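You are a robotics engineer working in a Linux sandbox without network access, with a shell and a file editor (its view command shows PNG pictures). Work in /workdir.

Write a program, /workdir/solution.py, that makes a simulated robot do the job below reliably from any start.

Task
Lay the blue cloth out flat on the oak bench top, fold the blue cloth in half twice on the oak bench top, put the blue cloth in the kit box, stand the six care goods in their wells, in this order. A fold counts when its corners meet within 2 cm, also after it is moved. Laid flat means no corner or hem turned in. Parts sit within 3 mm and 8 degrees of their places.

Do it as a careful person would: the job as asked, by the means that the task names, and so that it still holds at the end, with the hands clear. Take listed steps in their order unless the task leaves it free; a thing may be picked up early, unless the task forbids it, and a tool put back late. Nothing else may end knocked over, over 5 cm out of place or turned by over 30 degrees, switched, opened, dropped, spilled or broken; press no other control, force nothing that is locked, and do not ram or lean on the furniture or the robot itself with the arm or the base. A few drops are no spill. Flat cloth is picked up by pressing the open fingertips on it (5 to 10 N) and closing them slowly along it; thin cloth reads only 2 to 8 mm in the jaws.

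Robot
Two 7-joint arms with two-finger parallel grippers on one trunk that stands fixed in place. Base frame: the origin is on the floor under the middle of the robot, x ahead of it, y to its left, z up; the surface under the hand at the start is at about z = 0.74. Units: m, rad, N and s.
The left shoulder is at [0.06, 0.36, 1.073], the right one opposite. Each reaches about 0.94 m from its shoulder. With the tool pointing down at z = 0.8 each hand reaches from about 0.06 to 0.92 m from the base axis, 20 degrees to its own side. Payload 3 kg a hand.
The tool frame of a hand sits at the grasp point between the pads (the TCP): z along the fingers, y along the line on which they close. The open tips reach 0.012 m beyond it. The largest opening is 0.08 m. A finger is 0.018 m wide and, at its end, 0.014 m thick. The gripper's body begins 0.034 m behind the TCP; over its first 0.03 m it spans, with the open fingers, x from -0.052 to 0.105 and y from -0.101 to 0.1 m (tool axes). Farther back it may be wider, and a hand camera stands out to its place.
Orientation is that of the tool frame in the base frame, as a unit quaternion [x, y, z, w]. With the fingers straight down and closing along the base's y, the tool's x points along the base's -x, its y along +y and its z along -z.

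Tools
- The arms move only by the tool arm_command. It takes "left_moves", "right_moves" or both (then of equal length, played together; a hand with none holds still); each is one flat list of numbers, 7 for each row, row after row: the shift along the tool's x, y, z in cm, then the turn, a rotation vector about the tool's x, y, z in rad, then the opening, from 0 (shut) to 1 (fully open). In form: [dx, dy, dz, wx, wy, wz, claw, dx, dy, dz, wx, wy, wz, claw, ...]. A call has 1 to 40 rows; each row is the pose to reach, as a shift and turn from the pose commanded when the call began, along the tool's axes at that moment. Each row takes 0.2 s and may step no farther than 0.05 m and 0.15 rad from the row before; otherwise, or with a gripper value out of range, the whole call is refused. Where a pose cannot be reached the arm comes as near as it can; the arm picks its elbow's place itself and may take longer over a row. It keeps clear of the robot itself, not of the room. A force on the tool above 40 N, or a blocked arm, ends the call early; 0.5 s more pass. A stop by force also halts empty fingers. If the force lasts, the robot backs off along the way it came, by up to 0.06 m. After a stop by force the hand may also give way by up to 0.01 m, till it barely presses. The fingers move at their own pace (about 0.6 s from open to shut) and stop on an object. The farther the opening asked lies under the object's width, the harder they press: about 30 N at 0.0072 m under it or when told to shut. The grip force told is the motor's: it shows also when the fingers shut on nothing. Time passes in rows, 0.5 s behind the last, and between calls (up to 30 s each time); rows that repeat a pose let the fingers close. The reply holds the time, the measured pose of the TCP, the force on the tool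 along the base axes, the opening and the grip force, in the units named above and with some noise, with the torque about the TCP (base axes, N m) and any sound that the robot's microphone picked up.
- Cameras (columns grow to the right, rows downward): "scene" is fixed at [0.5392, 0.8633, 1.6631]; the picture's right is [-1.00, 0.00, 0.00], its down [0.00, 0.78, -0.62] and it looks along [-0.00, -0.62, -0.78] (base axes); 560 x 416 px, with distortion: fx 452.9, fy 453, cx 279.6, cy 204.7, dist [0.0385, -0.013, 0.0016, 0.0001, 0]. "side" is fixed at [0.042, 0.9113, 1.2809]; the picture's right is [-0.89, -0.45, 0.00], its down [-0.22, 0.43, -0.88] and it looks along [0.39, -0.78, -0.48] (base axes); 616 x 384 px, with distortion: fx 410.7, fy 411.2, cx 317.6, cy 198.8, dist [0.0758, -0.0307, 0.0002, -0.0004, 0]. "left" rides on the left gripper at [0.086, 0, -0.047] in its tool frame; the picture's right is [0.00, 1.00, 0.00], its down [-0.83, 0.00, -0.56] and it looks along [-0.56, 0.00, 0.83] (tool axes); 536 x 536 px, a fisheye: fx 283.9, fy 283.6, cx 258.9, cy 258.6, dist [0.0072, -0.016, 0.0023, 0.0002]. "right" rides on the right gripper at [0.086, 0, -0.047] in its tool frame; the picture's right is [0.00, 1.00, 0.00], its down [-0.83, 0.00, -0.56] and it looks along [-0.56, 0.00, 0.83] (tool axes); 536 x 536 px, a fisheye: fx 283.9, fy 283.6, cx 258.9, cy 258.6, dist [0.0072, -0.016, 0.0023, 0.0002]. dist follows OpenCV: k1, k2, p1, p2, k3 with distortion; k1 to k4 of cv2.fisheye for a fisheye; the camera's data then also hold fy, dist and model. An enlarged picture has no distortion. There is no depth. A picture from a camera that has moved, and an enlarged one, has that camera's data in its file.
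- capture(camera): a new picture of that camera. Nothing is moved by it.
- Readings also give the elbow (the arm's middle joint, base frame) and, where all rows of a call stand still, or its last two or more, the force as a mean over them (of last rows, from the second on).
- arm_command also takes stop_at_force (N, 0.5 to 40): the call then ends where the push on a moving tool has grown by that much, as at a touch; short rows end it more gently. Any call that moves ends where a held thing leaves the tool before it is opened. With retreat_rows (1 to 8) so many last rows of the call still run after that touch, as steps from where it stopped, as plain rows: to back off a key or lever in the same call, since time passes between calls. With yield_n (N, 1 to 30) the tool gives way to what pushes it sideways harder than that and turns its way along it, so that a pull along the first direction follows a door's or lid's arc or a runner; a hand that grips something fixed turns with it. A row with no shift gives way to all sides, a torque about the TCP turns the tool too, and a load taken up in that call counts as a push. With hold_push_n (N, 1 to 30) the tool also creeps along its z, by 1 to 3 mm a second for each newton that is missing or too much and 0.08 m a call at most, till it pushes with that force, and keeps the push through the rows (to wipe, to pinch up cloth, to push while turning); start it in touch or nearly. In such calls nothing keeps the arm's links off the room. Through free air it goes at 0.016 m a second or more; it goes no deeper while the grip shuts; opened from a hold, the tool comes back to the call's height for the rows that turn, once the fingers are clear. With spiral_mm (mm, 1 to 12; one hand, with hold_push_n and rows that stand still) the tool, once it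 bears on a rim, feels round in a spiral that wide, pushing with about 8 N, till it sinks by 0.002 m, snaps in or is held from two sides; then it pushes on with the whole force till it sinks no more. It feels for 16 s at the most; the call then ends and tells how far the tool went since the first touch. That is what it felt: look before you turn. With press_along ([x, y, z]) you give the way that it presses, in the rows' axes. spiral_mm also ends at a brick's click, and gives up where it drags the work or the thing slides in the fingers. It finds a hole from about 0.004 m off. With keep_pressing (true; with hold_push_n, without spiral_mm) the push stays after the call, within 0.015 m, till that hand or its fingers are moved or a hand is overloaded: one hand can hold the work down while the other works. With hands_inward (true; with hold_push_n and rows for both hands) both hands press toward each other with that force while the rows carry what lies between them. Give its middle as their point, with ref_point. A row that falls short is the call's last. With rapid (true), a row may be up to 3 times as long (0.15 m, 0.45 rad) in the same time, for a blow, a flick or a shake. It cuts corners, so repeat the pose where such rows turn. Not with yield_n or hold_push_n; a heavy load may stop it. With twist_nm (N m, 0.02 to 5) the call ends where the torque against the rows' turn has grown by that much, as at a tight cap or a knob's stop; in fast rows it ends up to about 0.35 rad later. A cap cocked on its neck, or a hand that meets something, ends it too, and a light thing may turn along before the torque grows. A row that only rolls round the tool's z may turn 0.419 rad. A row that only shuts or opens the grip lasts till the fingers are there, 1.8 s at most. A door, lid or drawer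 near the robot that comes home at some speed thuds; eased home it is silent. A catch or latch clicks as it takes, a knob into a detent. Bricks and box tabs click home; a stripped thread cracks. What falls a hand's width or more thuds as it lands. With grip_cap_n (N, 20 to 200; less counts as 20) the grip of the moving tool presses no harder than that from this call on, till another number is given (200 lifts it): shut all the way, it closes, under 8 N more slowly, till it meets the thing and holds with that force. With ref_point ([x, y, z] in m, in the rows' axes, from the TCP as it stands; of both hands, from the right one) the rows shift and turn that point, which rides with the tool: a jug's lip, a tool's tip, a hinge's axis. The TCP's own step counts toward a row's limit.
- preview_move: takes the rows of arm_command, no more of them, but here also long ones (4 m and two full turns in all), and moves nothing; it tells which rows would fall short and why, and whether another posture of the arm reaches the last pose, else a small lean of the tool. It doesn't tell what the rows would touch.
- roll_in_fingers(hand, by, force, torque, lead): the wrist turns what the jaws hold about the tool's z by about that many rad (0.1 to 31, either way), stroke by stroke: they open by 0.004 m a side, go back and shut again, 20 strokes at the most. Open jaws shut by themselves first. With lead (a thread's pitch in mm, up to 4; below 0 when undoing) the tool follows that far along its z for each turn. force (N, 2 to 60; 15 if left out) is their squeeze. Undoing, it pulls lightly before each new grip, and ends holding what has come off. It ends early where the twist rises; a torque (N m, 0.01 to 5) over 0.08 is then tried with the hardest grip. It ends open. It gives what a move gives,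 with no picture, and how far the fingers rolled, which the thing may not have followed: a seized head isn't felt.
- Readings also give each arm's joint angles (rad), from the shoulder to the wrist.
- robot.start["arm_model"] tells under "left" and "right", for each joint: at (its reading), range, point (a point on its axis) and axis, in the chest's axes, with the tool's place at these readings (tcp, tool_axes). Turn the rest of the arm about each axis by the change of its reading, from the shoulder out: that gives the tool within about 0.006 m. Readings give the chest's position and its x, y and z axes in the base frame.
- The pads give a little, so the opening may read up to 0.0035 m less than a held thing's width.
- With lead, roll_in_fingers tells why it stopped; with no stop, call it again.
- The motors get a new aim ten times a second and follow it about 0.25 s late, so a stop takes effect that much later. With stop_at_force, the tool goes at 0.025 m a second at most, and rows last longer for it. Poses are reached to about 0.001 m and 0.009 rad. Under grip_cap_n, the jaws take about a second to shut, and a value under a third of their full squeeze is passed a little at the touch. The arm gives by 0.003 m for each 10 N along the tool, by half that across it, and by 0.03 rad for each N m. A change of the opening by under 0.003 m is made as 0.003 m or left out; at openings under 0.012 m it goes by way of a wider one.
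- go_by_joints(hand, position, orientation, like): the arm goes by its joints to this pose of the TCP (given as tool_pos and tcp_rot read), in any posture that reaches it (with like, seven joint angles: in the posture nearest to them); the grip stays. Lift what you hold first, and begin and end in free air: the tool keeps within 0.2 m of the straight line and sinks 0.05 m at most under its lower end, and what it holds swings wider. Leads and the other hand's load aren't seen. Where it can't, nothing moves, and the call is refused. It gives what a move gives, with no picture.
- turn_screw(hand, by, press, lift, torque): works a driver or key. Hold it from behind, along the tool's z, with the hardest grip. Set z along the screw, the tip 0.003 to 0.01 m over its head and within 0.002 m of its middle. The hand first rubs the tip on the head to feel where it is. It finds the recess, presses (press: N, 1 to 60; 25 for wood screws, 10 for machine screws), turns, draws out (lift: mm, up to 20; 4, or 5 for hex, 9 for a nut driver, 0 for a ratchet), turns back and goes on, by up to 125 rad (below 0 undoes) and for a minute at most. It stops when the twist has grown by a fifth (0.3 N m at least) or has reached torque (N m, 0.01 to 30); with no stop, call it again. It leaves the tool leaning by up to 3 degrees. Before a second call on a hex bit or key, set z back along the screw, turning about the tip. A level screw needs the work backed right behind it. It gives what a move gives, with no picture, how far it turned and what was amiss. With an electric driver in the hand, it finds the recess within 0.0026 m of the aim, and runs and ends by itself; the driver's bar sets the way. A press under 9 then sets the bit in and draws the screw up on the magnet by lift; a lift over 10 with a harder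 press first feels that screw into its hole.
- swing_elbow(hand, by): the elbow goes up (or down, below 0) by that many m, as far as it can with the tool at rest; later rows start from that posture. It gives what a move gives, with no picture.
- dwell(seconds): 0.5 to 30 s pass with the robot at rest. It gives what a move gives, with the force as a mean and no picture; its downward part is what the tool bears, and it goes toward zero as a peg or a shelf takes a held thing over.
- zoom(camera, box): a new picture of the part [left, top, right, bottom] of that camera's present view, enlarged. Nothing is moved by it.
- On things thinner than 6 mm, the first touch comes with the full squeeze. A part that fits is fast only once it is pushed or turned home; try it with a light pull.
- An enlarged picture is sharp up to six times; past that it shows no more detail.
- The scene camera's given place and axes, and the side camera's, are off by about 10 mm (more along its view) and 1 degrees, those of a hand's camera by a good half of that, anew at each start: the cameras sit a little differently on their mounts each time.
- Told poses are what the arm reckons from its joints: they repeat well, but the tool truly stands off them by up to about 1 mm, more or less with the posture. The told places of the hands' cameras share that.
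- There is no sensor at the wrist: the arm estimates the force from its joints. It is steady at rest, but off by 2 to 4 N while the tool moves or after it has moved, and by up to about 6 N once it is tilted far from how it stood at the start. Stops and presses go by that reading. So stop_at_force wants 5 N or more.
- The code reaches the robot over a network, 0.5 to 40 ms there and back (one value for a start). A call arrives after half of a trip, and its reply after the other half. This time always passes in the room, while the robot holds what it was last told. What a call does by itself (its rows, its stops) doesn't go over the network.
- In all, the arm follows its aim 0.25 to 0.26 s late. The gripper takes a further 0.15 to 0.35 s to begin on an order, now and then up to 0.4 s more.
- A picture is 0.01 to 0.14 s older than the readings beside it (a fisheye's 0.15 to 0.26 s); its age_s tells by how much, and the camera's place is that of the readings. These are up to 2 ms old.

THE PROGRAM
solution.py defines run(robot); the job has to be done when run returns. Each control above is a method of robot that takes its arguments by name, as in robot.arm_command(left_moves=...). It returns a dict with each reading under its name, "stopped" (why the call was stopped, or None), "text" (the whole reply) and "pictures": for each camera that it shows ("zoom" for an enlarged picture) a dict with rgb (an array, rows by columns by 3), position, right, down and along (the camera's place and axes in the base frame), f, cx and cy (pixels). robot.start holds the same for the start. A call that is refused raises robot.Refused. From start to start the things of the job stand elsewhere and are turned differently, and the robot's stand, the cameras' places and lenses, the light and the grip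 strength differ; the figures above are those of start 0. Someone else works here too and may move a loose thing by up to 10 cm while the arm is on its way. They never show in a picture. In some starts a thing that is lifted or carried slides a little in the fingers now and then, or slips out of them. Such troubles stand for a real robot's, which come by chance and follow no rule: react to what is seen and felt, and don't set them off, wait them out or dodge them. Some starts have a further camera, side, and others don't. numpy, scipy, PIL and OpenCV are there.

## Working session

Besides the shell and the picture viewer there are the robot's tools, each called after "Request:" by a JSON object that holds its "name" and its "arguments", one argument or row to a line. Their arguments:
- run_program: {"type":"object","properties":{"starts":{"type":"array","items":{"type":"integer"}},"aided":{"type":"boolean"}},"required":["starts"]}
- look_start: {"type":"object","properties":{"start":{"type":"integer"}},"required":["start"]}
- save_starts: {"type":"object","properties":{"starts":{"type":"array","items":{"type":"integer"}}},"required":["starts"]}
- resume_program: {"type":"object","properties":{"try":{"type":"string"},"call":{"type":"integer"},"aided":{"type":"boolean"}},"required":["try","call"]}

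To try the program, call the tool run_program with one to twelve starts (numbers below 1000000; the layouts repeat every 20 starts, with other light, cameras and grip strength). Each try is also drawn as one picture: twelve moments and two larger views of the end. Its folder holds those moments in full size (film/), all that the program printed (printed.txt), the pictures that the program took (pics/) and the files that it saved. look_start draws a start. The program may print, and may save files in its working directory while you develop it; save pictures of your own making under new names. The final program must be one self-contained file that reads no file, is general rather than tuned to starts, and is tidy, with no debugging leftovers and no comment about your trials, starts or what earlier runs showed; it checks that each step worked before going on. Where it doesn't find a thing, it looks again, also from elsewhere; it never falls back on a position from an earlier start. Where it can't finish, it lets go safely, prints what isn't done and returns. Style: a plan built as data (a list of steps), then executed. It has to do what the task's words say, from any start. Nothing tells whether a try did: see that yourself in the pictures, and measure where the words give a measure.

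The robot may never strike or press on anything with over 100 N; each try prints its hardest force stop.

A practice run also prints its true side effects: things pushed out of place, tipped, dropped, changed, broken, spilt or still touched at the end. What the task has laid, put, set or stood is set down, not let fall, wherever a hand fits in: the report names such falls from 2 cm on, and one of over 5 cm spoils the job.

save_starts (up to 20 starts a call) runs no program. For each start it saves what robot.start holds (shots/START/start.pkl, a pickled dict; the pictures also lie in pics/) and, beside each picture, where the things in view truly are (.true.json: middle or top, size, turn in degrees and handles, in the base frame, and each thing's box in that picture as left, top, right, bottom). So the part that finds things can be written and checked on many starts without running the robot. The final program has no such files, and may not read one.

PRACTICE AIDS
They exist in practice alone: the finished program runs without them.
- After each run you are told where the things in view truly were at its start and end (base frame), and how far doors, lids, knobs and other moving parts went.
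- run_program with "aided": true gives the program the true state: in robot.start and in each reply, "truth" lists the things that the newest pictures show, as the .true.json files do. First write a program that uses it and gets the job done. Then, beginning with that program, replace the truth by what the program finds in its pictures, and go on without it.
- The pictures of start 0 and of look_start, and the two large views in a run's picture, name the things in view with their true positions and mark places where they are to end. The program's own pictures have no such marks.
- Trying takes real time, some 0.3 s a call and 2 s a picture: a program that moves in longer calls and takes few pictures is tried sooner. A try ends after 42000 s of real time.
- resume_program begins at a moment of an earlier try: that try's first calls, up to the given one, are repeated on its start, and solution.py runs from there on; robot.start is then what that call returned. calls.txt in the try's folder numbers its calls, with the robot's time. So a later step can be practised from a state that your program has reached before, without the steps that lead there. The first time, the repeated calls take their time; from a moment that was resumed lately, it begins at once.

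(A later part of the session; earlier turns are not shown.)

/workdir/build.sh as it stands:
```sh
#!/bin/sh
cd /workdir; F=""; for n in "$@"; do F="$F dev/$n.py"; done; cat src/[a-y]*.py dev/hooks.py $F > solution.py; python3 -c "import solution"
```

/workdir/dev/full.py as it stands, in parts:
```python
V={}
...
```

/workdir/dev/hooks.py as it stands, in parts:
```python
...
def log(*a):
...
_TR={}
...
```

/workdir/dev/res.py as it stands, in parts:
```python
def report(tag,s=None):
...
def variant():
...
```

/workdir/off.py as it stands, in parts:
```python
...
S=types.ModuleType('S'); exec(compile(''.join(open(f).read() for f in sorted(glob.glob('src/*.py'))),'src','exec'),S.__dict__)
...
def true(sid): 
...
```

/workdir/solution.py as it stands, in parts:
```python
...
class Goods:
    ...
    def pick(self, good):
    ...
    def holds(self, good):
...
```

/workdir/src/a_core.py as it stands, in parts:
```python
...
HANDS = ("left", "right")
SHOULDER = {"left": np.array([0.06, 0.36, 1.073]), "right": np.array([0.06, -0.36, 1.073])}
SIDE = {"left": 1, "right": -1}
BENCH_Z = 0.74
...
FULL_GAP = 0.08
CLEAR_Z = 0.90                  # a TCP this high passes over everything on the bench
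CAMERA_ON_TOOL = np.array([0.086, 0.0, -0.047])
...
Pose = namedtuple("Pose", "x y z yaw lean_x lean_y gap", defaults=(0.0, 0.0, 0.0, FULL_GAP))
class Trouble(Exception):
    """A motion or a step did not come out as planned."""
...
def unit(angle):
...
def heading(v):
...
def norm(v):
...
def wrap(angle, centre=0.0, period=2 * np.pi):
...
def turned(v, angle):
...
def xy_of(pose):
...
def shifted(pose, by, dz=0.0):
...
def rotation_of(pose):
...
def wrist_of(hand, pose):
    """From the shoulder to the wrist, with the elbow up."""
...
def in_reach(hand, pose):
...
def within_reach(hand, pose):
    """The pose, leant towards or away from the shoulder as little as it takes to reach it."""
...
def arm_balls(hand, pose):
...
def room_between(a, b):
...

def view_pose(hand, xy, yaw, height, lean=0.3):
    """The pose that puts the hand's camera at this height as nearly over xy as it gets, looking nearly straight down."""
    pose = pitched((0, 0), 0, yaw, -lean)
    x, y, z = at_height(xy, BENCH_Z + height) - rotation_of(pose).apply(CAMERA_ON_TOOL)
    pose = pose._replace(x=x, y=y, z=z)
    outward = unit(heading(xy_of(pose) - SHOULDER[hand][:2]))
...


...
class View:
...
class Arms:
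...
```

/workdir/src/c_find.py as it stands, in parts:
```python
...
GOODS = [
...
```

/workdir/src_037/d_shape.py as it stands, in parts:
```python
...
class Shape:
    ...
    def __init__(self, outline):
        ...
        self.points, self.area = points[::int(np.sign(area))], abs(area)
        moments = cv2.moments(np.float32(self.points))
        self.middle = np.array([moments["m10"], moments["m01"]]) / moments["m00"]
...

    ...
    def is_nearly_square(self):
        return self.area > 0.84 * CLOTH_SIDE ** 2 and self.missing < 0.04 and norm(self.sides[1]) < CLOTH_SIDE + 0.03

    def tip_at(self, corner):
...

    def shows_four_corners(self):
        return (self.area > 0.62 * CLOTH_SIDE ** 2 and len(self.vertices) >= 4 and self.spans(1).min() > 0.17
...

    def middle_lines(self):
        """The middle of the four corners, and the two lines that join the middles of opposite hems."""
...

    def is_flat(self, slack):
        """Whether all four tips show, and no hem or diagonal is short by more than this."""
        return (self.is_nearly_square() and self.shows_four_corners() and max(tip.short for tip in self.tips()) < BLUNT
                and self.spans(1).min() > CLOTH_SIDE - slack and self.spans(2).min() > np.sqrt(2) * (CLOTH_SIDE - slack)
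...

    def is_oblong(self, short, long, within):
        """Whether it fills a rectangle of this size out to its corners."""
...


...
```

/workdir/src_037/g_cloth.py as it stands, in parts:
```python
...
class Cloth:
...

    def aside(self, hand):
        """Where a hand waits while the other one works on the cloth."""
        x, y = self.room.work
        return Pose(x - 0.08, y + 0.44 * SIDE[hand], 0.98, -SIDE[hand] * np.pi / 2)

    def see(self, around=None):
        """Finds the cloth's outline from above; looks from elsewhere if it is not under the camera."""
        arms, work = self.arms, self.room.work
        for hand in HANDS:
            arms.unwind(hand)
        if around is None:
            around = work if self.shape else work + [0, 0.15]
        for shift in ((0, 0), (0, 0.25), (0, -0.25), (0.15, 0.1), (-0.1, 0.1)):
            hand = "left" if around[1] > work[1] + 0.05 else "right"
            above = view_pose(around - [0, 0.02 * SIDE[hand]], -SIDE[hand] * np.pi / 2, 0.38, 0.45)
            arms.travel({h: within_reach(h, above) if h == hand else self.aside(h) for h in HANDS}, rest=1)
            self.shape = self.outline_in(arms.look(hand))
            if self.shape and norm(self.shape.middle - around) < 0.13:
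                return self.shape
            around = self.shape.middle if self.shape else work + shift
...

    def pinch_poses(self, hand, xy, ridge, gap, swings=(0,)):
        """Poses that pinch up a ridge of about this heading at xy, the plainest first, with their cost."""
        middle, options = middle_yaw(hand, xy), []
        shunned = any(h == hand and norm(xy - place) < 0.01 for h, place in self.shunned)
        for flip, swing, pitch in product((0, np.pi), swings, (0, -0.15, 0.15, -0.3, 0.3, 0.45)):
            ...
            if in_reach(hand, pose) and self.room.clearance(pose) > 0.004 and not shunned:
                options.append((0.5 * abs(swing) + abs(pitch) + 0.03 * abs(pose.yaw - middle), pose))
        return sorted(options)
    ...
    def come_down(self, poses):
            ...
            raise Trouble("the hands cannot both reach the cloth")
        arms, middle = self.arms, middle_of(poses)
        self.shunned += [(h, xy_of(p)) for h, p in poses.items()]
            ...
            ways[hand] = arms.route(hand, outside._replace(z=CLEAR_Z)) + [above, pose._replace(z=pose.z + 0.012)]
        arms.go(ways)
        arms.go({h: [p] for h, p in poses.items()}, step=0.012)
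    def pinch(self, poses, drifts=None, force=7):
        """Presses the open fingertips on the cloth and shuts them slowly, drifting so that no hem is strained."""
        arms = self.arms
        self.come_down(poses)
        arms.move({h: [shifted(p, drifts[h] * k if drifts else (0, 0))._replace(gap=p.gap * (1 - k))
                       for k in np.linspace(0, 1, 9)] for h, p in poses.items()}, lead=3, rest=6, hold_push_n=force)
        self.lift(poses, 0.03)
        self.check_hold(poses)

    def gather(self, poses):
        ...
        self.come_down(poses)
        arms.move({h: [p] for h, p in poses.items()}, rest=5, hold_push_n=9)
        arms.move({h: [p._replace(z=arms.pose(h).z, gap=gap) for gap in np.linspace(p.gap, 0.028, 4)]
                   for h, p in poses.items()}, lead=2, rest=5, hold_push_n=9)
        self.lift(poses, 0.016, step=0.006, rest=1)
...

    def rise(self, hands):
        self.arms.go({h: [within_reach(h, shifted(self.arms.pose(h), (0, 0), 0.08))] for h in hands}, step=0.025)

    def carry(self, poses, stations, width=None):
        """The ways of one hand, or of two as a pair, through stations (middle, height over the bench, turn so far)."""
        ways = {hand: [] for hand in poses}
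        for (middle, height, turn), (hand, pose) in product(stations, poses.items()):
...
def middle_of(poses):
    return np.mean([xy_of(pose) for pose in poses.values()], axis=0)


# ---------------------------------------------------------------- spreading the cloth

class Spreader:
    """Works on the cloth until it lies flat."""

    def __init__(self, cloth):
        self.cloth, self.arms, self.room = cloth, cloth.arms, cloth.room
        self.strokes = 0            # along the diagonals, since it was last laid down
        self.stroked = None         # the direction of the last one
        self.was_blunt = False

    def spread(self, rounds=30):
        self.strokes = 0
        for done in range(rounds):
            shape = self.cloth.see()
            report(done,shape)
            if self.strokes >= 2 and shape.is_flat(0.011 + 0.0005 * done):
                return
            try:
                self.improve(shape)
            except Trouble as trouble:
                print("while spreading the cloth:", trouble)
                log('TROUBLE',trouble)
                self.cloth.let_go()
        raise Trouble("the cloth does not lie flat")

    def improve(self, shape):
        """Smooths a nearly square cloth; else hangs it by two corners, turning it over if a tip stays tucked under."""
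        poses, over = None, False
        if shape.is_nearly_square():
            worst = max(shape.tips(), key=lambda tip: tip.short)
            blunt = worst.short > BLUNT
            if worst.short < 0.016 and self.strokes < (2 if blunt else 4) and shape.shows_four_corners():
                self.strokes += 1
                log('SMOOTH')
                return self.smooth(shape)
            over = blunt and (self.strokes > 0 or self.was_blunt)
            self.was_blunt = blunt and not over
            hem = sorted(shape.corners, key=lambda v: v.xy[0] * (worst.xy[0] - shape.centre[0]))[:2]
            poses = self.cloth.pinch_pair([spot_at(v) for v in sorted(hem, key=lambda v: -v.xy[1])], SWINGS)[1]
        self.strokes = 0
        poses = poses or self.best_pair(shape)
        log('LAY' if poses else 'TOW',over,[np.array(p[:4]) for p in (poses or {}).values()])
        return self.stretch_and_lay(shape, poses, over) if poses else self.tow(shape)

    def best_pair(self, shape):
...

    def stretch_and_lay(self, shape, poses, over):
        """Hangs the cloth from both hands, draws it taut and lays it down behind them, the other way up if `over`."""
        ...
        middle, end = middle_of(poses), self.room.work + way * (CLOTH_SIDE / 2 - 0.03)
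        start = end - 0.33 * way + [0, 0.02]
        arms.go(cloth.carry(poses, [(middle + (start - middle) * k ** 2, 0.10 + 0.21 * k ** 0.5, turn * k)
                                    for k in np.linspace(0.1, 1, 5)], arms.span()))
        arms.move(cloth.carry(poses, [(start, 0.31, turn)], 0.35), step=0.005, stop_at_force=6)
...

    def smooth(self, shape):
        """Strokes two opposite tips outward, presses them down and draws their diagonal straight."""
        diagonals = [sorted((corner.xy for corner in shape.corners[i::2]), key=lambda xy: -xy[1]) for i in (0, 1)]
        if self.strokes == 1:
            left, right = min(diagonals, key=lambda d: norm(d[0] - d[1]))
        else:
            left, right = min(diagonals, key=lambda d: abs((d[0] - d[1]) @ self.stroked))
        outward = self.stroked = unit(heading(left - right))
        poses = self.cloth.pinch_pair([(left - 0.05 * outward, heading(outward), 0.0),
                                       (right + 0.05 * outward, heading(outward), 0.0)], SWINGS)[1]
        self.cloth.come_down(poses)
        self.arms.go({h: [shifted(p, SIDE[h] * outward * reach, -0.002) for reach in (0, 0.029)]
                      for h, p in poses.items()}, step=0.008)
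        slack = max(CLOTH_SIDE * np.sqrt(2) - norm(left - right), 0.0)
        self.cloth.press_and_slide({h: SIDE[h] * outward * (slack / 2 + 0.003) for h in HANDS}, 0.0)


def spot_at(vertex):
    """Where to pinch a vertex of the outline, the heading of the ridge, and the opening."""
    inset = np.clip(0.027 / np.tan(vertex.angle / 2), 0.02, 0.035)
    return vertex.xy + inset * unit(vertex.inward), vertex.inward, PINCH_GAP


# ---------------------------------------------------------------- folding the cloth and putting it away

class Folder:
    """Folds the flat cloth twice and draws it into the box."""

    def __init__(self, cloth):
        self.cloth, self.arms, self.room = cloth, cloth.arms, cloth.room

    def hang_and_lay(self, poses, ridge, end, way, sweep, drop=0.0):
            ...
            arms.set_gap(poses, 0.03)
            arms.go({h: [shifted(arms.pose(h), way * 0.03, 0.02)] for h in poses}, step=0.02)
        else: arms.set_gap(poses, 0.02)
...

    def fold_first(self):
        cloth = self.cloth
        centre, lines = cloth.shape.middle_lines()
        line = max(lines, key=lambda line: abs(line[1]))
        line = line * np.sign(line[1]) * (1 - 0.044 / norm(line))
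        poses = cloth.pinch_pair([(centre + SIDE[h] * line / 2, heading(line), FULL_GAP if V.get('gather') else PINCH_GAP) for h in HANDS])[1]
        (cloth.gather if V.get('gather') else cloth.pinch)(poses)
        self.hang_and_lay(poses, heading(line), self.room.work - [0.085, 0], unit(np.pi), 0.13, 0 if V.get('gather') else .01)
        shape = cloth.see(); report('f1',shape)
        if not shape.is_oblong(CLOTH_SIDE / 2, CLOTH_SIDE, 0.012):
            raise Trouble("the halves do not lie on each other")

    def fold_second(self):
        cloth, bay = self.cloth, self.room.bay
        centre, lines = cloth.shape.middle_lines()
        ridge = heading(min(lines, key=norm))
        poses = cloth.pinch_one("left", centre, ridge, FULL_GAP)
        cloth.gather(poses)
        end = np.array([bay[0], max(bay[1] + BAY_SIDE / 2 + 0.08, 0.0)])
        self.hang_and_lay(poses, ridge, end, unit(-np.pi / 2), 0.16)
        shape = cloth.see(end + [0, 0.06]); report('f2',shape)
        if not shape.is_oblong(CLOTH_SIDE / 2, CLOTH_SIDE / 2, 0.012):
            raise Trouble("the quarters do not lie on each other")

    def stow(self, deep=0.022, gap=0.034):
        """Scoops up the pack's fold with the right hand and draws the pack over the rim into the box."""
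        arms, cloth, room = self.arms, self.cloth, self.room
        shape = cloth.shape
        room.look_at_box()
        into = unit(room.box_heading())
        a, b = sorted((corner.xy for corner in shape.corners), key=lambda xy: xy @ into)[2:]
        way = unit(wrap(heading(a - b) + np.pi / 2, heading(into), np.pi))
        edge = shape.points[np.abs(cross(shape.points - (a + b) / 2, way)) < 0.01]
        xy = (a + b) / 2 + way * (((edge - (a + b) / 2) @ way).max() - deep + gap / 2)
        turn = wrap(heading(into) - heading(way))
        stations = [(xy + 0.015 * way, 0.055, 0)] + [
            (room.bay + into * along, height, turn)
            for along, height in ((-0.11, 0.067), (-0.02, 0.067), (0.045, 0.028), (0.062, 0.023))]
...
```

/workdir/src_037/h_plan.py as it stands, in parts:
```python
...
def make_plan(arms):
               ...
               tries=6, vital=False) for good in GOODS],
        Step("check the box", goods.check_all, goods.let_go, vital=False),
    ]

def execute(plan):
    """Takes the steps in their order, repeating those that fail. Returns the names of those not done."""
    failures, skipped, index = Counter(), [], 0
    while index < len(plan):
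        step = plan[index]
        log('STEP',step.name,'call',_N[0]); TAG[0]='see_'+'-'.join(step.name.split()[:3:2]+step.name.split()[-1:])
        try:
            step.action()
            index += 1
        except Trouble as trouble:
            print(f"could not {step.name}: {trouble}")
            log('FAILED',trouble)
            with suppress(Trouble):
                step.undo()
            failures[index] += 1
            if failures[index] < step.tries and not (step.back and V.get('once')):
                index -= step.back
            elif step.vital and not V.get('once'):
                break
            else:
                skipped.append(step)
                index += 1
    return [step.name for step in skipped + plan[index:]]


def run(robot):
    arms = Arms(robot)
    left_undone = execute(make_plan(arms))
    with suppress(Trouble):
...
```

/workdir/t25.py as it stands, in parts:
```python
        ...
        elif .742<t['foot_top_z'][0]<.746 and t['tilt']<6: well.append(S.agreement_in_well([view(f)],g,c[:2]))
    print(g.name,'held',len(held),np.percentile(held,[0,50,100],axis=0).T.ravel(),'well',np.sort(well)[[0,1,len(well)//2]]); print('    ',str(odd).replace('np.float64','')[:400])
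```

```bash
cd /workdir; python3 - <<'EOF'
import re
p='src/g_cloth.py'; s=open(p).read()
def rep(a,b):
    global s
    assert s.count(a)==1,(s.count(a),a); s=s.replace(a,b)
def between(a,b,new):
    global s
    i=s.index(a); j=s.index(b,i); s=s[:i]+new+s[j:]
between('    def aside(self, hand):','    def pinch_poses','''    def aside(self, hand):
        """Where a hand waits while the other one works on the cloth."""
        return Pose(0.58, self.room.work[1] + 0.44 * SIDE[hand], 0.96, -SIDE[hand] * np.pi / 2)

    def see(self, around=None):
        """Finds the cloth's outline from above; looks from elsewhere if it is not under the camera."""
        work = self.room.work
        if around is None:
            around = work if self.shape else work + [0, 0.15]
        for shift in ((0, 0), (0, 0.25), (0, -0.25), (0.15, 0.1), (-0.1, 0.1)):
            above = {h: view_pose(h, around - [0, 0.02 * SIDE[h]], -SIDE[h] * np.pi / 2, 0.38, 0.45) for h in HANDS}
            hand, other = sorted(HANDS, key=lambda h: norm(camera_place(above[h])[:2] - around) + 0.015 * SIDE[h])
            self.shape = self.outline_in(self.arms.look_from(hand, above[hand], {other: self.aside(other)}))
            if self.shape and norm(self.shape.middle - around) < 0.13:
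                return self.shape
            around = self.shape.middle if self.shape else work + shift
        raise Trouble("the cloth is not to be seen")

''')
rep('''        shunned = any(h == hand''','''        cramped = 4 * max(0.42 - norm(xy - SHOULDER[hand][:2]), 0.0)
        shunned = any(h == hand''')
rep('options.append((0.5 * abs(swing) + abs(pitch) + 0.03','options.append((cramped + 0.5 * abs(swing) + abs(pitch) + 0.03')
between('        arms, middle = self.arms, middle_of(poses)','        arms.go(ways)','''        arms = self.arms
        self.shunned += [(h, xy_of(p)) for h, p in poses.items()]
        ways = {h: arms.route(h, self.aside(h)) for h in HANDS}
        for hand, pose in poses.items():
            outside, above = (within_reach(hand, shifted(pose, by, 0.09)) for by in (apart(poses, hand), (0, 0)))
            ways[hand] = arms.route(hand, outside._replace(z=CLEAR_Z)) + [above, pose._replace(z=pose.z + 0.012)]
''')
rep('''rest=5, hold_push_n=9)
        arms.move({h: [p._replace''','''rest=5, hold_push_n=V['force'])
        arms.move({h: [p._replace''')
rep("lead=2, rest=5, hold_push_n=9)","lead=2, rest=5, hold_push_n=V['force'])")
between('    def rise(self, hands):','    def carry','''    def rise(self, hands):
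        poses = {h: self.arms.pose(h) for h in hands}
        self.arms.go({h: [within_reach(h, shifted(p, by, dz)) for by, dz in (((0, 0), 0.05), (apart(poses, h), 0.09))]
                      for h, p in poses.items()}, step=0.025)

''')
rep('''    return np.mean([xy_of(pose) for pose in poses.values()], axis=0)
''','''    return np.mean([xy_of(pose) for pose in poses.values()], axis=0)


def apart(poses, hand):
    """A step away from the other hand, if there is one: the longer, the closer they are."""
    offset = xy_of(poses[hand]) - middle_of(poses)
    return (len(poses) - 1) * np.clip(0.15 - norm(offset), 0.02, 0.09) * unit(heading(offset))
''')
between('    def __init__(self, cloth):\n        self.cloth, self.arms, self.room = cloth, cloth.arms, cloth.room\n        self.strokes','    def stretch_and_lay','''    def __init__(self, cloth):
        self.cloth, self.arms, self.room = cloth, cloth.arms, cloth.room
        self.strokes = []           # their directions, since the cloth was last laid down
        self.held = []              # the places at which it was let go then
        self.largest = 0.0          # the share of its area that has shown at best
        self.stalls = 0             # how often in a row that has not grown

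    def spread(self, rounds=40):
        self.strokes, self.held, self.largest, self.stalls = [], [], 0.0, 0
        for done in range(rounds):
            shape = self.cloth.see()
            report(done,shape)
            if len(self.strokes) >= 2 and shape.is_flat(0.011 + 0.0004 * done):
                return
            try:
                if shape.is_nearly_square() and len(self.strokes) < (4 if shape.share > 0.89 else 2):
                    self.smooth(shape)
                else:
                    self.rehang(shape)
            except Trouble as trouble:
                print("while spreading the cloth:", trouble)
                log('TROUBLE',trouble)
                self.cloth.let_go()
        raise Trouble("the cloth does not lie flat")

    def rehang(self, shape):
        """Hangs the cloth by two corners and lays it down; where that has not helped, it takes other holds."""
        self.stalls = 0 if shape.share > self.largest + 0.04 else self.stalls + 1
        self.largest, self.strokes = max(self.largest, shape.share), []
        square, doubled = shape.is_nearly_square(), shape.share < 0.65
        over = square and shape.share > 0.88 and max(tip.short for tip in shape.tips()) > BLUNT
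        stuck = self.stalls >= (4 if shape.share < 0.7 else 9)
        poses = not stuck and self.best_pair(shape, self.held if square or self.stalls > doubled else [],
                                             deep=doubled and self.stalls % 2)
        log('LAY' if poses else 'TOW',over,self.stalls,[np.array(p[:4]) for p in (poses or {}).values()])
        if poses:
            self.stretch_and_lay(shape, poses, over)
            self.held = [xy_of(self.arms.pose(hand)) for hand in HANDS]
        else:
            self.largest, self.stalls, self.held = 0.0, 0, []
            self.tow(shape, aloft=stuck)

    def best_pair(self, shape, shunned, deep):
        """The poses for the two vertices that are most worth holding, or None."""
        pairs = [(pair_merit(shape, a, b) - 0.9 * sum(norm(v.xy - xy) < 0.08 for v in (a, b) for xy in shunned), a, b)
                 for a, b in permutations(shape.vertices, 2)
                 if norm(a.xy - b.xy) > 0.13 and abs(wrap(heading(a.xy - b.xy) - np.pi / 2)) < 1.45]
        best = (max((pair[0] for pair in pairs), default=0) - 1.5 - len(shunned), None)
        for merit, a, b in sorted(pairs, key=lambda pair: -pair[0]):
            if merit < best[0]:
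                break
            spots = [spot_at(a, deep), spot_at(b, deep)]
            turn = wrap(np.pi / 2 - heading(spots[0][0] - spots[1][0]))
            cost, poses = self.cloth.pinch_pair(spots, SWINGS, turn)
            best = max(best, (merit - 0.5 * cost - 0.2 * abs(turn), poses), key=lambda option: option[0])
        return best[1]

    def tow(self, shape, aloft):
        """Drags the cloth to the work square; from the box's side, or if it is there already, it goes through the air."""
        cloth, work = self.cloth, self.room.work
        way = work - shape.middle
        hand = "right" if way[1] > 0.12 else "left"
        aloft = aloft or hand == "right" or norm(way) < 0.05
        ahead = shape.points[np.argmax((shape.points - shape.middle) @ way
                                       - 3 * np.abs(cross(shape.points - shape.middle, way)))]
        xy = shape.middle + (0.6 if aloft or shape.share > 0.4 else 0.1) * (ahead - shape.middle)
        poses = cloth.pinch_one(hand, xy, heading(way), 0.05, (0, -0.5, 0.5, -1.0, 1.0))
        cloth.pinch(poses)
        if aloft:
            stations = [(xy, 0.30, 0), (work + [0.13, 0], 0.28, 0), (work - [0.11, 0], 0.03, 0)]
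        else:
            stations = [(xy + way, 0.045, 0), (xy + way, 0.03, 0)]
        self.arms.go(cloth.carry(poses, stations), within=0.04)
        self.arms.set_gap([hand], 0.05)

''')
rep("start = end - 0.33 * way + [0, 0.02]","start = np.minimum(end - 0.33 * way + [0, 0.02], 0.80)")
rep("for k in np.linspace(0.1, 1, 5)], arms.span()))","for k in np.linspace(0.1, 1, 5)], arms.span()), within=0.04)")
between('    def smooth(self, shape):','# ---------------------------------------------------------------- folding','''    def smooth(self, shape):
        """Strokes two opposite tips outward, presses them down and draws their diagonal straight."""
        def need(ends):
            across = ends[0].xy - ends[1].xy
            again = sum(abs(across @ way) > 0.3 for way in self.strokes)
            return max(end.short for end in ends) - 0.2 * norm(across) - again * (0.012 + (len(self.strokes) == 1))

        tips = [Tip(tip.xy - tip.short * tip.outward, tip.outward, tip.short) if tip.short > BLUNT
                else Tip(corner.xy, tip.outward, 0.0) for tip, corner in zip(shape.tips(), shape.corners)]
        ends = dict(zip(HANDS, max((sorted(tips[i::2], key=lambda tip: -tip.xy[1]) for i in (0, 1)), key=need)))
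        across = ends["left"].xy - ends["right"].xy
        outward = {h: SIDE[h] * across / norm(across) for h in HANDS}
        self.strokes.append(outward["left"])
        depth = {h: max(0.05, end.short + 0.03) for h, end in ends.items()}
        poses = self.cloth.pinch_pair([(ends[h].xy - depth[h] * outward[h], heading(across), 0.0) for h in HANDS], SWINGS)[1]
        log('SMOOTH',[round(e.short*1000) for e in ends.values()],[np.array(p[:4]) for p in (poses or {}).values()])
        self.cloth.come_down(poses)
        self.arms.go({h: [shifted(p, reach * outward[h], -0.002) for reach in (0, depth[h] - (0.014 if ends[h].short else 0.021))]
                      for h, p in poses.items()}, step=0.008)
        slack = max(CLOTH_SIDE * np.sqrt(2) - norm(across) - sum(end.short for end in ends.values()), 0.0)
        self.cloth.press_and_slide({h: outward[h] * (slack / 2 + 0.003 + 1.5 * ends[h].short) for h in HANDS}, 0.0)


def spot_at(vertex, deep):
    """Where to pinch a vertex of the outline, the heading of the ridge, and the opening. A deep pinch takes one layer."""
    inset = 0.055 if deep else np.clip(0.027 / np.tan(vertex.angle / 2), 0.02, 0.035)
    return vertex.xy + inset * unit(vertex.inward), vertex.inward, PINCH_GAP


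''')
between('    def fold_first(self):','    def stow(','''    def fold_first(self):
        cloth, work = self.cloth, self.room.work
        centre, lines = cloth.shape.middle_lines()
        line = max(lines, key=lambda line: abs(line[1]))
        line = line * np.sign(line[1]) * (1 - 0.044 / norm(line))
        poses = cloth.pinch_pair([(centre + SIDE[h] * line / 2, heading(line), PINCH_GAP) for h in HANDS])[1]
        cloth.pinch(poses)
        if V['pair']:
            way, middle = unit(0.6), np.array([max(work[0], 0.60), work[1] + 0.02])
            self.hang_and_lay(poses, heading(line), middle + 0.07 * way, way, 0.10, .01)
        else:
            middle = work
            self.hang_and_lay(poses, heading(line), self.room.work - [0.085, 0], unit(np.pi), 0.13, .01)
        shape = cloth.see(middle); report('f1',shape)
        if not shape.is_oblong(CLOTH_SIDE / 2, CLOTH_SIDE, 0.012):
            raise Trouble("the halves do not lie on each other")

    def fold_second(self):
        cloth, bay = self.cloth, self.room.bay
        centre, lines = cloth.shape.middle_lines()
        ridge = wrap(heading(min(lines, key=norm)), 0.6, np.pi)
        if V['pair']:
            options = (cloth.pinch_pair([(centre + SIDE[h] * half * unit(ridge), ridge, FULL_GAP) for h in HANDS])[1]
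                       for half in (0.053, 0.056, 0.059))
            poses = next(filter(None, options), None)
            way, end, sweep = unit(0.6 - np.pi / 2), self.room.work + [0.06, -0.10], 0.10
        else:
            poses = cloth.pinch_one("left", centre, ridge, FULL_GAP)
            way, end, sweep = unit(-np.pi / 2), np.array([bay[0], max(bay[1] + BAY_SIDE / 2 + 0.08, 0.0)]), 0.16
        log('FOLD2',V,[np.array(p) for p in (poses or {}).values()])
        cloth.gather(poses)
        self.hang_and_lay(poses, ridge, end, way, sweep)
        shape = cloth.see(end - 0.06 * way); report('f2',shape)
        if not shape.is_oblong(CLOTH_SIDE / 2, CLOTH_SIDE / 2, 0.012):
            raise Trouble("the quarters do not lie on each other")

''')
open(p,'w').write(s)

p='src/d_shape.py'; s=open(p).read()
rep('''        moments = cv2.moments(np.float32(self.points))''','''        self.share = self.area / CLOTH_SIDE ** 2
        moments = cv2.moments(np.float32(self.points))''')
rep('''        return self.area > 0.84 * CLOTH_SIDE ** 2 and self.missing < 0.04 and norm(self.sides[1]) < CLOTH_SIDE + 0.03
''','''        return (self.share > 0.80 and len(self.vertices) >= 4 and self.spans(1).min() > 0.17 and self.missing < 0.055
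                and norm(self.sides[1]) < CLOTH_SIDE + 0.035 and max(tip.short for tip in self.tips()) < 0.035)
''')
between('    def shows_four_corners','    def middle_lines','')
between('        return (self.is_nearly_square() and self.shows_four','    def is_oblong','''        return (self.is_nearly_square() and self.share > 0.93 and max(tip.short for tip in self.tips()) < BLUNT
                and max(corner.angle for corner in self.corners) < 2.0 and self.spans(1).min() > CLOTH_SIDE - slack
                and self.spans(2).min() > np.sqrt(2) * (CLOTH_SIDE - slack))

''')
open(p,'w').write(s)

p='src/a_core.py'; s=open(p).read()
rep('''def view_pose(hand, xy''','''def camera_place(pose):
    return rotation_of(pose).apply(CAMERA_ON_TOOL) + pose[:3]


def view_pose(hand, xy''')
rep("- rotation_of(pose).apply(CAMERA_ON_TOOL)\n    pose =","- camera_place(pose)\n    pose =")
open(p,'w').write(s)

p='src/h_plan.py'; s=open(p).read()
rep('Step("check the box", goods.check_all, goods.let_go, vital=False),','Step("have every good in its well", goods.check_all, goods.let_go, back=len(GOODS), vital=False),')
between('def execute(plan):','def run(robot)','''def execute(plan):
    """Takes the steps in their order, repeating those that fail. Returns the names of those not done."""
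    failures, done, index = Counter(), set(), 0
    while index < len(plan):
        step = plan[index]
        log('STEP',step.name,'call',_N[0]); TAG[0]='see_'+'-'.join(step.name.split()[:3:2]+step.name.split()[-1:])
        try:
            step.action()
            done.add(index)
            index += 1
        except Trouble as trouble:
            print(f"could not {step.name}: {trouble}")
            log('FAILED',trouble)
            with suppress(Trouble):
                step.undo()
            failures[index] += 1
            done -= set(range(index - step.back, index + 1)) if step.vital else {index}
            if failures[index] < step.tries and not hurry(step):
                index -= step.back
            elif step.vital and not hurry(step):
                break
            else:
                failures[index] = 0
                index += 1
    return [step.name for index, step in enumerate(plan) if index not in done]


''')
open(p,'w').write(s)
EOF
grep -n "shows_four\|find_good\b" -r src dev/hooks.py dev/res.py; sed -n 60,207p src/c_find.py
```

```text
src/c_find.py:102:def find_good(views, good, edges):
src/e_room.py:119:        found = {good: find_good(views, good, self.edges) for good in goods}
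src/f_goods.py:277:            xy = find_good(views, good, room.edges)
dev/res.py:4:    log('SHAPE',tag,*(('area',round(s.area/CLOTH_SIDE**2,3),'frame',np.int32(norm(np.array(s.sides))*1000),'miss',int(s.missing*1000),*((np.int32(s.spans(1)*1000),np.int32(s.spans(2)[:2]*1000)) if s.shows_four_corners() else ())) if s else ()),'| open',t['lies_open'],'top',t['top_z'],np.int32([1000*norm(c[i]-c[j]) for i,j in((0,1),(1,2),(2,3),(3,0),(0,2),(1,3))]),np.int32(np.round((c-c.mean(0))[:,:2]*1000)).tolist())
    round_ = np.median(np.abs(norm(rim - fit[:2]) - fit[2])) < 0.0008
    return fit[:2], 2 * fit[2], round_ and cream.mean() > 0.75


def refine_mount(views, sightings, mount):
    """Improves a camera's mount until the six wells fall on the same places in all its views."""
    pixels = [view.pixels(at_height(wells[:, :2], INSERT_Z)) for view, wells in zip(views, sightings)]

    def places(trial):
        for view in views:
            view.remount(trial)
        return np.array([view.places(uv, INSERT_Z) for view, uv in zip(views, pixels)])

    def misses(trial):
        found = places(trial)
        height = np.mean([view.origin[2] for view in views]) - INSERT_Z
        return np.r_[(found - found.mean(0)).ravel() / (0.001 * height), (trial - mount) / 0.003]

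    better = least_squares(misses, mount, loss="soft_l1", x_scale=0.003).x
    return better, places(better).mean(0)


def hue_mask(view, good):
    hue, saturation, value = np.moveaxis(view.hsv, -1, 0)
    (low, high), (least, most) = good.hues, good.saturations
    mask = ((hue - low) % 360 < high - low) & (saturation > least) & (saturation <= most) & (value > 25)
    return cv2.morphologyEx(mask.astype(np.uint8), cv2.MORPH_CLOSE, np.ones((3, 3)))


def sightings_of(view, good):
    """Patches of a good's hue and about its size: the pixel at the middle of each, and how well it fits."""
    _, _, stats, centres = cv2.connectedComponentsWithStats(hue_mask(view, good))
    found, side = [], 2 * good.band[0][1] * good.band[-1][0]
    for area, pixel in zip(stats[1:, cv2.CC_STAT_AREA], centres[1:]):
        ray = view.rays(pixel)
        if area >= 10 and ray[2] < -0.3:
            shown = area * ((BENCH_Z + 0.02 - view.origin[2]) / ray[2] / view.focal[0]) ** 2
            if 0.2 * side * max(norm(ray[:2]), 0.3) < shown < 2.0 * side:
                found.append((pixel, min(shown / side, 1.0)))
    return found


def find_good(views, good, edges):
    """Where most views see this good on the right hand's part of the bench, or None."""
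    votes = np.array([[*view.places(pixel, BENCH_Z + good.band[-1][0] / 2), fit]
                      for view in views for pixel, fit in sightings_of(view, good)]).reshape(-1, 3)
    votes = votes[(votes[:, :2] > edges[[0, 2]]).all(1) & (votes[:, :2] < edges[[1, 3]]).all(1)]
    votes = votes[norm(votes[:, :2] - SHOULDER["right"][:2]) < 0.9]
    if not len(votes):
        return None
    weights = votes[:, 2] * (norm(votes[:, None, :2] - votes[:, :2]) < 0.02)
    return np.average(votes[:, :2], axis=0, weights=weights[np.argmax(weights.sum(1))])


class Silhouette:
    """The patch of a good's hue near a place in one view, to compare with the good as it would look there."""

    RING = unit(np.linspace(0, 2 * np.pi, 20, endpoint=False)).T

    def __init__(self, view, good, near):
        self.view, self.good = view, good
        half = int(0.075 * view.focal[0] / max(norm(near - view.origin), 0.12))
        self.corner = np.int32(view.pixels(near)) - half
        onto = np.c_[np.eye(2), -self.corner]
        self.mask = cv2.warpAffine(hue_mask(view, good) * 255, onto, (2 * half, 2 * half))

    def draw(self, canvas, profile, foot, axis, shade):
        across = np.linalg.svd(axis[None])[2][1:]
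        points = np.vstack([foot + height * axis + radius * self.RING @ across for height, radius in profile])
        hull = cv2.convexHull(np.int32((self.view.pixels(points) - self.corner) * 16))
        cv2.fillConvexPoly(canvas, hull, shade, cv2.LINE_AA, 4)

    def overlap(self, foot, axis):
        """How many pixels the patch and the drawn good share, and how many they cover together."""
        good, canvas = self.good, np.zeros_like(self.mask)
        self.draw(canvas, good.band, foot, axis, 255)
        if good.cap and (self.view.origin - foot) @ axis > good.cap[0][0]:
            self.draw(canvas, good.cap, foot, axis, 0)
        return np.array([cv2.sumElems(join(canvas, self.mask))[0] for join in (cv2.min, cv2.max)]) / 255


def agreement(silhouettes, foot, axis):
    shared, covered = sum(silhouette.overlap(foot, axis) for silhouette in silhouettes)
    return shared / max(covered, 1.0)


def fit_placement(silhouettes, placed, start, steps):
    """The placement that agrees best with the silhouettes; placed(x) gives a foot and an axis."""
    simplex = np.vstack([start, start + np.diag(steps)])
    best = minimize(lambda x: -agreement(silhouettes, *placed(x)), start, method="Nelder-Mead",
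                    options=dict(initial_simplex=simplex, xatol=0.05 * max(steps), fatol=0.001, maxfev=250))
    return Placement(*placed(best.x), -best.fun)


def stands(placement):
    return placement.axis[2] > 0.5


def middle_of_good(good, placement):
    return placement.foot + good.height / 2 * placement.axis


def fit_level(silhouettes, guess):
    """The placement, shifted on its floor."""
    return fit_placement(silhouettes, lambda x: (at_height(x, guess.foot[2]), guess.axis), guess.foot[:2], [0.005] * 2)


def fit_lying(silhouettes, middle, way):
    """From a guess at the middle of the band and at the heading of the axis."""
    half = silhouettes[0].good.band[-1][0] / 2

    def placed(x):
        axis = at_height(unit(x[3] / half), 0.0)
        return x[:3] - half * axis, axis

    return fit_placement(silhouettes, placed, np.r_[middle, way * half], [0.005] * 4)


def top_end_first(view, good, lying):
    """The placement of a lying good, turned end for end if its mark shows at the other end."""
    other = Placement(lying.foot + (good.band[0][0] + good.band[-1][0]) * lying.axis, -lying.axis, lying.fit)
    height, weights = good.mark
    patch = 0.001 * np.array(list(product(range(-2, 3), range(-2, 3), [0])))

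    def marked(placement):
        return np.median(view.sample(view.hsv, (placement.foot + height * placement.axis + patch)[None]) @ weights)

    return max(lying, other, key=marked)


def locate(views, good, xy, floors):
    """How a good stands on one of these floors near xy, or else how it lies; the last view is from straight above."""
    middle = at_height(xy, np.mean(floors) + good.width / 2)
    silhouettes = [Silhouette(view, good, middle) for view in views]
    standing = max((fit_level(silhouettes, Placement(at_height(xy, z))) for z in floors), key=lambda placement: placement.fit)
    if standing.fit > 0.75:
        return standing
    lying = max((fit_lying(silhouettes, middle, way) for way in np.arange(6) * np.pi / 3),
                key=lambda placement: placement.fit)
    return standing if standing.fit > lying.fit - 0.05 else top_end_first(views[-1], good, lying)


def fit_slide(view, good, foot):
    """Where a held good is whose foot ought to be there, if it can only have slid along its axis."""
    silhouettes = [Silhouette(view, good, foot + good.height / 2 * UP)]
    tried = [foot + slide * UP for slide in np.arange(-0.03, 0.008, 0.001)]
    return max((Placement(f, UP, agreement(silhouettes, f, UP)) for f in tried), key=lambda placement: placement.fit)
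```

```bash
cd /workdir; sed -i 's/if s.shows_four_corners() else/if s.is_nearly_square() else/' dev/res.py
cat > dev/full.py <<'EOF'
def hang(arms,poses,start,way):
    arms.look(list(poses)[-1])
    if 'blue cloth' in _TR:
        c=np.array(_TR['blue cloth']['own_corners']); log('hang',np.int32(np.c_[turned(c[:,:2]-start,-heading(way)),c[:,2]-BENCH_Z-.17]*1000).tolist())
def found(good,p):
    t=_TR.get(good.name)
    if t: log('found',good.name,'stands' if stands(p) else 'lies','fit',round(p.fit,2),'err',np.round((middle_of_good(good,p)-t['centre'])*1000,1),'tilt',t.get('tilt'),'yaw',t.get('yaw'),round(np.degrees(heading(p.axis))))
def minutes(): return (_time.time()-_T0)/60
def hurry(step): return 'cloth' in step.name and 'way' not in step.name and minutes()>V.get('retry',40)
_survey=Room.survey
def _s(self):
    _survey(self); log('edges',self.edges,'bay',self.bay,'work',self.work)
Room.survey=_s
_see=Cloth.see
def _see2(self,around=None):
    if around is None and minutes()>V.get('limit',52): V['skip']=1; raise Trouble('out of time')
    return _see(self,around)
Cloth.see=_see2
def _skipping(f):
    def g(self):
        if V.get('skip'): raise Trouble('skipped')
        f(self)
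    return g
for _n in('fold_first','fold_second','stow'): setattr(Folder,_n,_skipping(getattr(Folder,_n)))
def topple(robot):
    a=Arms(robot); plan=make_plan(a); room=plan[0].action.__self__; G=plan[-1].action.__self__; C=plan[7].action.__self__.cloth; room.survey(); R='right'; rng=np.random.default_rng(V['topple'])
    s=C.see(); poses=C.pinch_one('left',s.middle,0.,.05,(0,.5,-.5,1,-1)); C.pinch(poses); a.go(C.carry(poses,[(s.middle,.2,0),(room.work+[0,.38],.1,0),(room.work+[0,.38],.04,0)])); a.set_gap(['left'],.05)
    for k,g in enumerate(GOODS):
        TAG[0]='top'
        try:
            G.pick(g,G.find(g)); p=a.pose(R); xy=xy_of(p)+(room.wells[g]-xy_of(p))*rng.uniform(0,.9)
            a.travel({R:within_reach(R,pitched(xy,.86,p.yaw,.5,0.))}); a.set_gap([R],.07); a.call('dwell',seconds=2); a.look(R); log('LYING',_TR[g.name])
        except Trouble as e: log('TOPPLE',e)
    log('CALL',_N[0]); log('UNDONE',execute(plan[-7:]))
_run=run
def run(robot):
    V.update(variant())
    topple(robot) if V.get('topple') else _run(robot)
    for g in GOODS: t=_TR[g.name]; log('END',g.name,t['centre'],t.get('tilt'))
EOF
cat > mock.py <<'EOF'
from off import *
from scipy.spatial.transform import Rotation as Rot
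S.log=lambda *a:None; S.report=lambda *a:None; S.hang=lambda *a:None; S.V={'pair':1,'force':9}
class Robot:
    class Refused(Exception): pass
    def __init__(s):
        s.start={}; s.bad=[]; s.rows=0; s.near={}
        for h in S.HANDS:
            p=S.parked(h); s.start.update({h+'_tool_pos':list(p[:3]),h+'_tcp_rot':[0,1,0,0],h+'_opening':.08,h+'_force':[0,0,0],h+'_joint angles':[0]*7})
        s.st=dict(s.start)
    def arm_command(s,**k):
        H=[h for h in S.HANDS if h+'_moves' in k]; R={h:Rot.from_quat(s.st[h+'_tcp_rot']) for h in H}; p={h:np.array(s.st[h+'_tool_pos']) for h in H}
        r={h:np.array(k[h+'_moves']).reshape(-1,7) for h in H}
        for h in H:
            d=np.diff(np.r_[np.zeros((1,7)),r[h]],axis=0); assert len(r[h])<=40 and S.norm(d[:,:3]).max()<=5 and S.norm(d[:,3:6]).max()<=.15,(d,)
        for i in range(1 if 'stop_at_force' in k else len(r[H[0]])):
            for h in H:
                q=r[h][i]
                s.st.update({h+'_tool_pos':list(p[h]+R[h].apply(q[:3]/100)),h+'_tcp_rot':(R[h]*Rot.from_rotvec(q[3:6])).as_quat().tolist(),h+'_opening':max(q[6]*.08,.002)})
                s.arms.readings.update(s.st); P=s.arms.pose(h); w=S.norm(S.wrist_of(h,P))
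                if not S.in_reach(h,P): s.bad.append((s.tag,h,np.round(P[:4],2).tolist(),round(w,3)))
            s.near[s.tag]=min(s.near.get(s.tag,1),S.room_between(*[S.arm_balls(h,s.arms.pose(h)) for h in S.HANDS]))
        return dict(s.st,stopped=None)
def rect(c,a,b,ang=0,cut=0):
    P=[(-a/2,-b/2),(a/2,-b/2)]+([(a/2,b/2-cut),(a/2-cut,b/2)] if cut else [(a/2,b/2)])+[(-a/2,b/2)]
    return S.Shape(S.turned(np.array(P),ang)+c)
def world(sid):
    T=true(sid); R=Robot(); a=S.Arms(R); R.arms=a; room=S.Room(a); b=np.array(T['oak bench top'].get('top',T['oak bench top'].get('centre'))[:2])
    room.edges=np.array([b[0]-.35,b[0]+.35,b[1]-.6,b[1]+.6]); a.walls=(room.edges[1]+.005,room.edges[2]-.005); a.look=lambda h:None
    room.bay=np.array([room.edges[0]+.263,room.edges[2]+.42]); room.wells={g:room.bay+[0,-.145] for g in S.GOODS}
    room.work=np.array([max(room.edges[0]+.04+.1425,.55),max(room.bay[1]+.091+.055+.1425,.08)])
    room.goods={g:np.array(T[g.name]['centre'][:2]) for g in S.GOODS if g.name in T}
    room.moved=[g for g,xy in room.goods.items() if room.in_cloths_way(xy)]
    for g in room.moved: del room.goods[g]
    room.look_at_box=lambda:None
    return R,a,room
if __name__=='__main__':
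  for sid in range(20):
    try: R,a,room=world(sid)
    except KeyError as e: print(sid,'no',e); continue
    C=S.Cloth(a,room); Sp=S.Spreader(C); F=S.Folder(C); w=room.work; nxt=[None]; C.outline_in=lambda v:nxt[0]
    mid=np.array([max(w[0],.6),w[1]+.02]); W=rect(w,.28,.28)
    ops=[('see',C.see,W),('sm1',lambda:(Sp.smooth(rect(w,.275,.275)),C.see()),W),('sm2',lambda:(Sp.smooth(rect(w,.275,.275,0,.02)),C.see()),W),('flip',lambda:(Sp.rehang(rect(w,.28,.28,0,.02)),C.see()),W),('lay',lambda:(Sp.rehang(rect(w,.22,.28,3.1,.04)),C.see()),W),
         ('lay2',lambda:(Sp.rehang(rect(w,.22,.28,3.1,.04)),C.see()),W),('towbox',lambda:(Sp.tow(rect(room.bay,.14,.14),0),C.see()),W),('towmid',lambda:(Sp.tow(rect(w,.14,.14),0),C.see()),W),
         ('f1',lambda:(setattr(C,'shape',rect(w,.283,.283,.05)),F.fold_first()),rect(mid,.144,.286,.6)),('f2',F.fold_second,rect(w+[.02,-.04],.146,.146,.6)),('stow',F.stow,rect(room.bay,.146,.146))]
    out=[]
    for tag,f,n in ops:
        R.tag=tag; nxt[0]=n
        try: f()
        except S.Trouble as e: out.append((tag,str(e)))
    worst={}
    for t,h,p,wd in R.bad: worst[t,h]=(p,wd)
    print(sid,room.bay,w,len(room.moved),out,worst,{k:round(v,3) for k,v in R.near.items() if v<.028})
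EOF
time python3 mock.py 2>&1 | sed 's/np.float64//g' | cut -c1-330
```

```text
0 [ 0.6  -0.22] [0.55 0.08] 2 [] {('f1', 'right'): ([0.75, 0.06, 0.8, 2.17], (0.705))} {}
1 [ 0.65 -0.32] [0.57 0.08] 2 [] {('f1', 'right'): ([0.75, 0.06, 0.8, 2.17], (0.705))} {}
2 [ 0.5  -0.27] [0.55 0.08] 1 [] {('f1', 'right'): ([0.75, 0.06, 0.8, 2.17], (0.705))} {}
3 [ 0.6  -0.17] [0.55 0.12] 1 [] {('f1', 'right'): ([0.75, 0.1, 0.8, 2.17], (0.705))} {}
4 [ 0.65 -0.27] [0.57 0.08] 2 [] {('f1', 'right'): ([0.75, 0.06, 0.8, 2.17], (0.705))} {}
5 [ 0.55 -0.12] [0.55 0.17] 1 [] {('f1', 'right'): ([0.75, 0.15, 0.8, 2.17], (0.703))} {}
6 [ 0.5  -0.27] [0.55 0.08] 1 [] {('f1', 'right'): ([0.75, 0.06, 0.8, 2.17], (0.705))} {}
7 [ 0.5  -0.27] [0.55 0.08] 2 [] {('f1', 'right'): ([0.75, 0.06, 0.8, 2.17], (0.705))} {}
8 [ 0.45 -0.12] [0.55 0.17] 2 [] {('f1', 'right'): ([0.75, 0.15, 0.8, 2.17], (0.703))} {}
9 [ 0.55 -0.27] [0.55 0.08] 1 [] {('f1', 'right'): ([0.75, 0.06, 0.8, 2.17], (0.705))} {}
10 [ 0.65 -0.32] [0.57 0.08] 1 [] {('f1', 'right'): ([0.75, 0.06, 0.8, 2.17], (0.705))} {}
11 [ 0.55 -0.32] [0.55 0.08] 1 [] {('f1', 'right'): ([0.75, 0.06, 0.8, 2.17], (0.705))} {}
12 [ 0.7  -0.17] [0.62 0.12] 2 [] {('f1', 'right'): ([0.77, 0.1, 0.8, 2.17], (0.702))} {}
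13 [ 0.7  -0.22] [0.62 0.08] 1 [] {('f1', 'right'): ([0.77, 0.06, 0.8, 2.17], (0.703))} {}
14 [ 0.6  -0.27] [0.55 0.08] 1 [] {('f1', 'right'): ([0.75, 0.06, 0.8, 2.17], (0.705))} {}
15 [ 0.7  -0.22] [0.62 0.08] 1 [] {('f1', 'right'): ([0.77, 0.06, 0.8, 2.17], (0.703))} {}
16 [ 0.55 -0.37] [0.55 0.08] 0 [] {('f1', 'right'): ([0.75, 0.06, 0.8, 2.17], (0.705))} {}
17 [ 0.55 -0.12] [0.55 0.17] 1 [] {('f1', 'right'): ([0.75, 0.15, 0.8, 2.17], (0.703))} {}
18 [ 0.6  -0.17] [0.55 0.12] 1 [] {('f1', 'right'): ([0.75, 0.1, 0.8, 2.17], (0.705))} {}
19 [ 0.55 -0.27] [0.55 0.08] 0 [] {('f1', 'right'): ([0.75, 0.06, 0.8, 2.17], (0.705))} {}
real	1m37.749s
user	1m37.811s
sys	0m0.089s
```

```bash
cd /workdir; sed -i 's/arms.go({h: \[shifted(arms.pose(h), way \* 0.03, 0.02)\] for h in poses}, step=0.02)/arms.go({h: [within_reach(h, shifted(arms.pose(h), way * 0.03, 0.02))] for h in poses}, step=0.02)/' src/g_cloth.py
cat > queue.txt <<'EOF'
pair=1,force=9
pair=1,force=20
pair=0,force=20
topple=1
pair=1,force=9
pair=1,force=20
pair=0,force=20
topple=2
pair=1,force=9
pair=1,force=20
pair=0,force=20
pair=1,force=20
EOF
./build.sh res full && python3 -m pyflakes solution.py 2>/dev/null | head
```

```text
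(no output)
```

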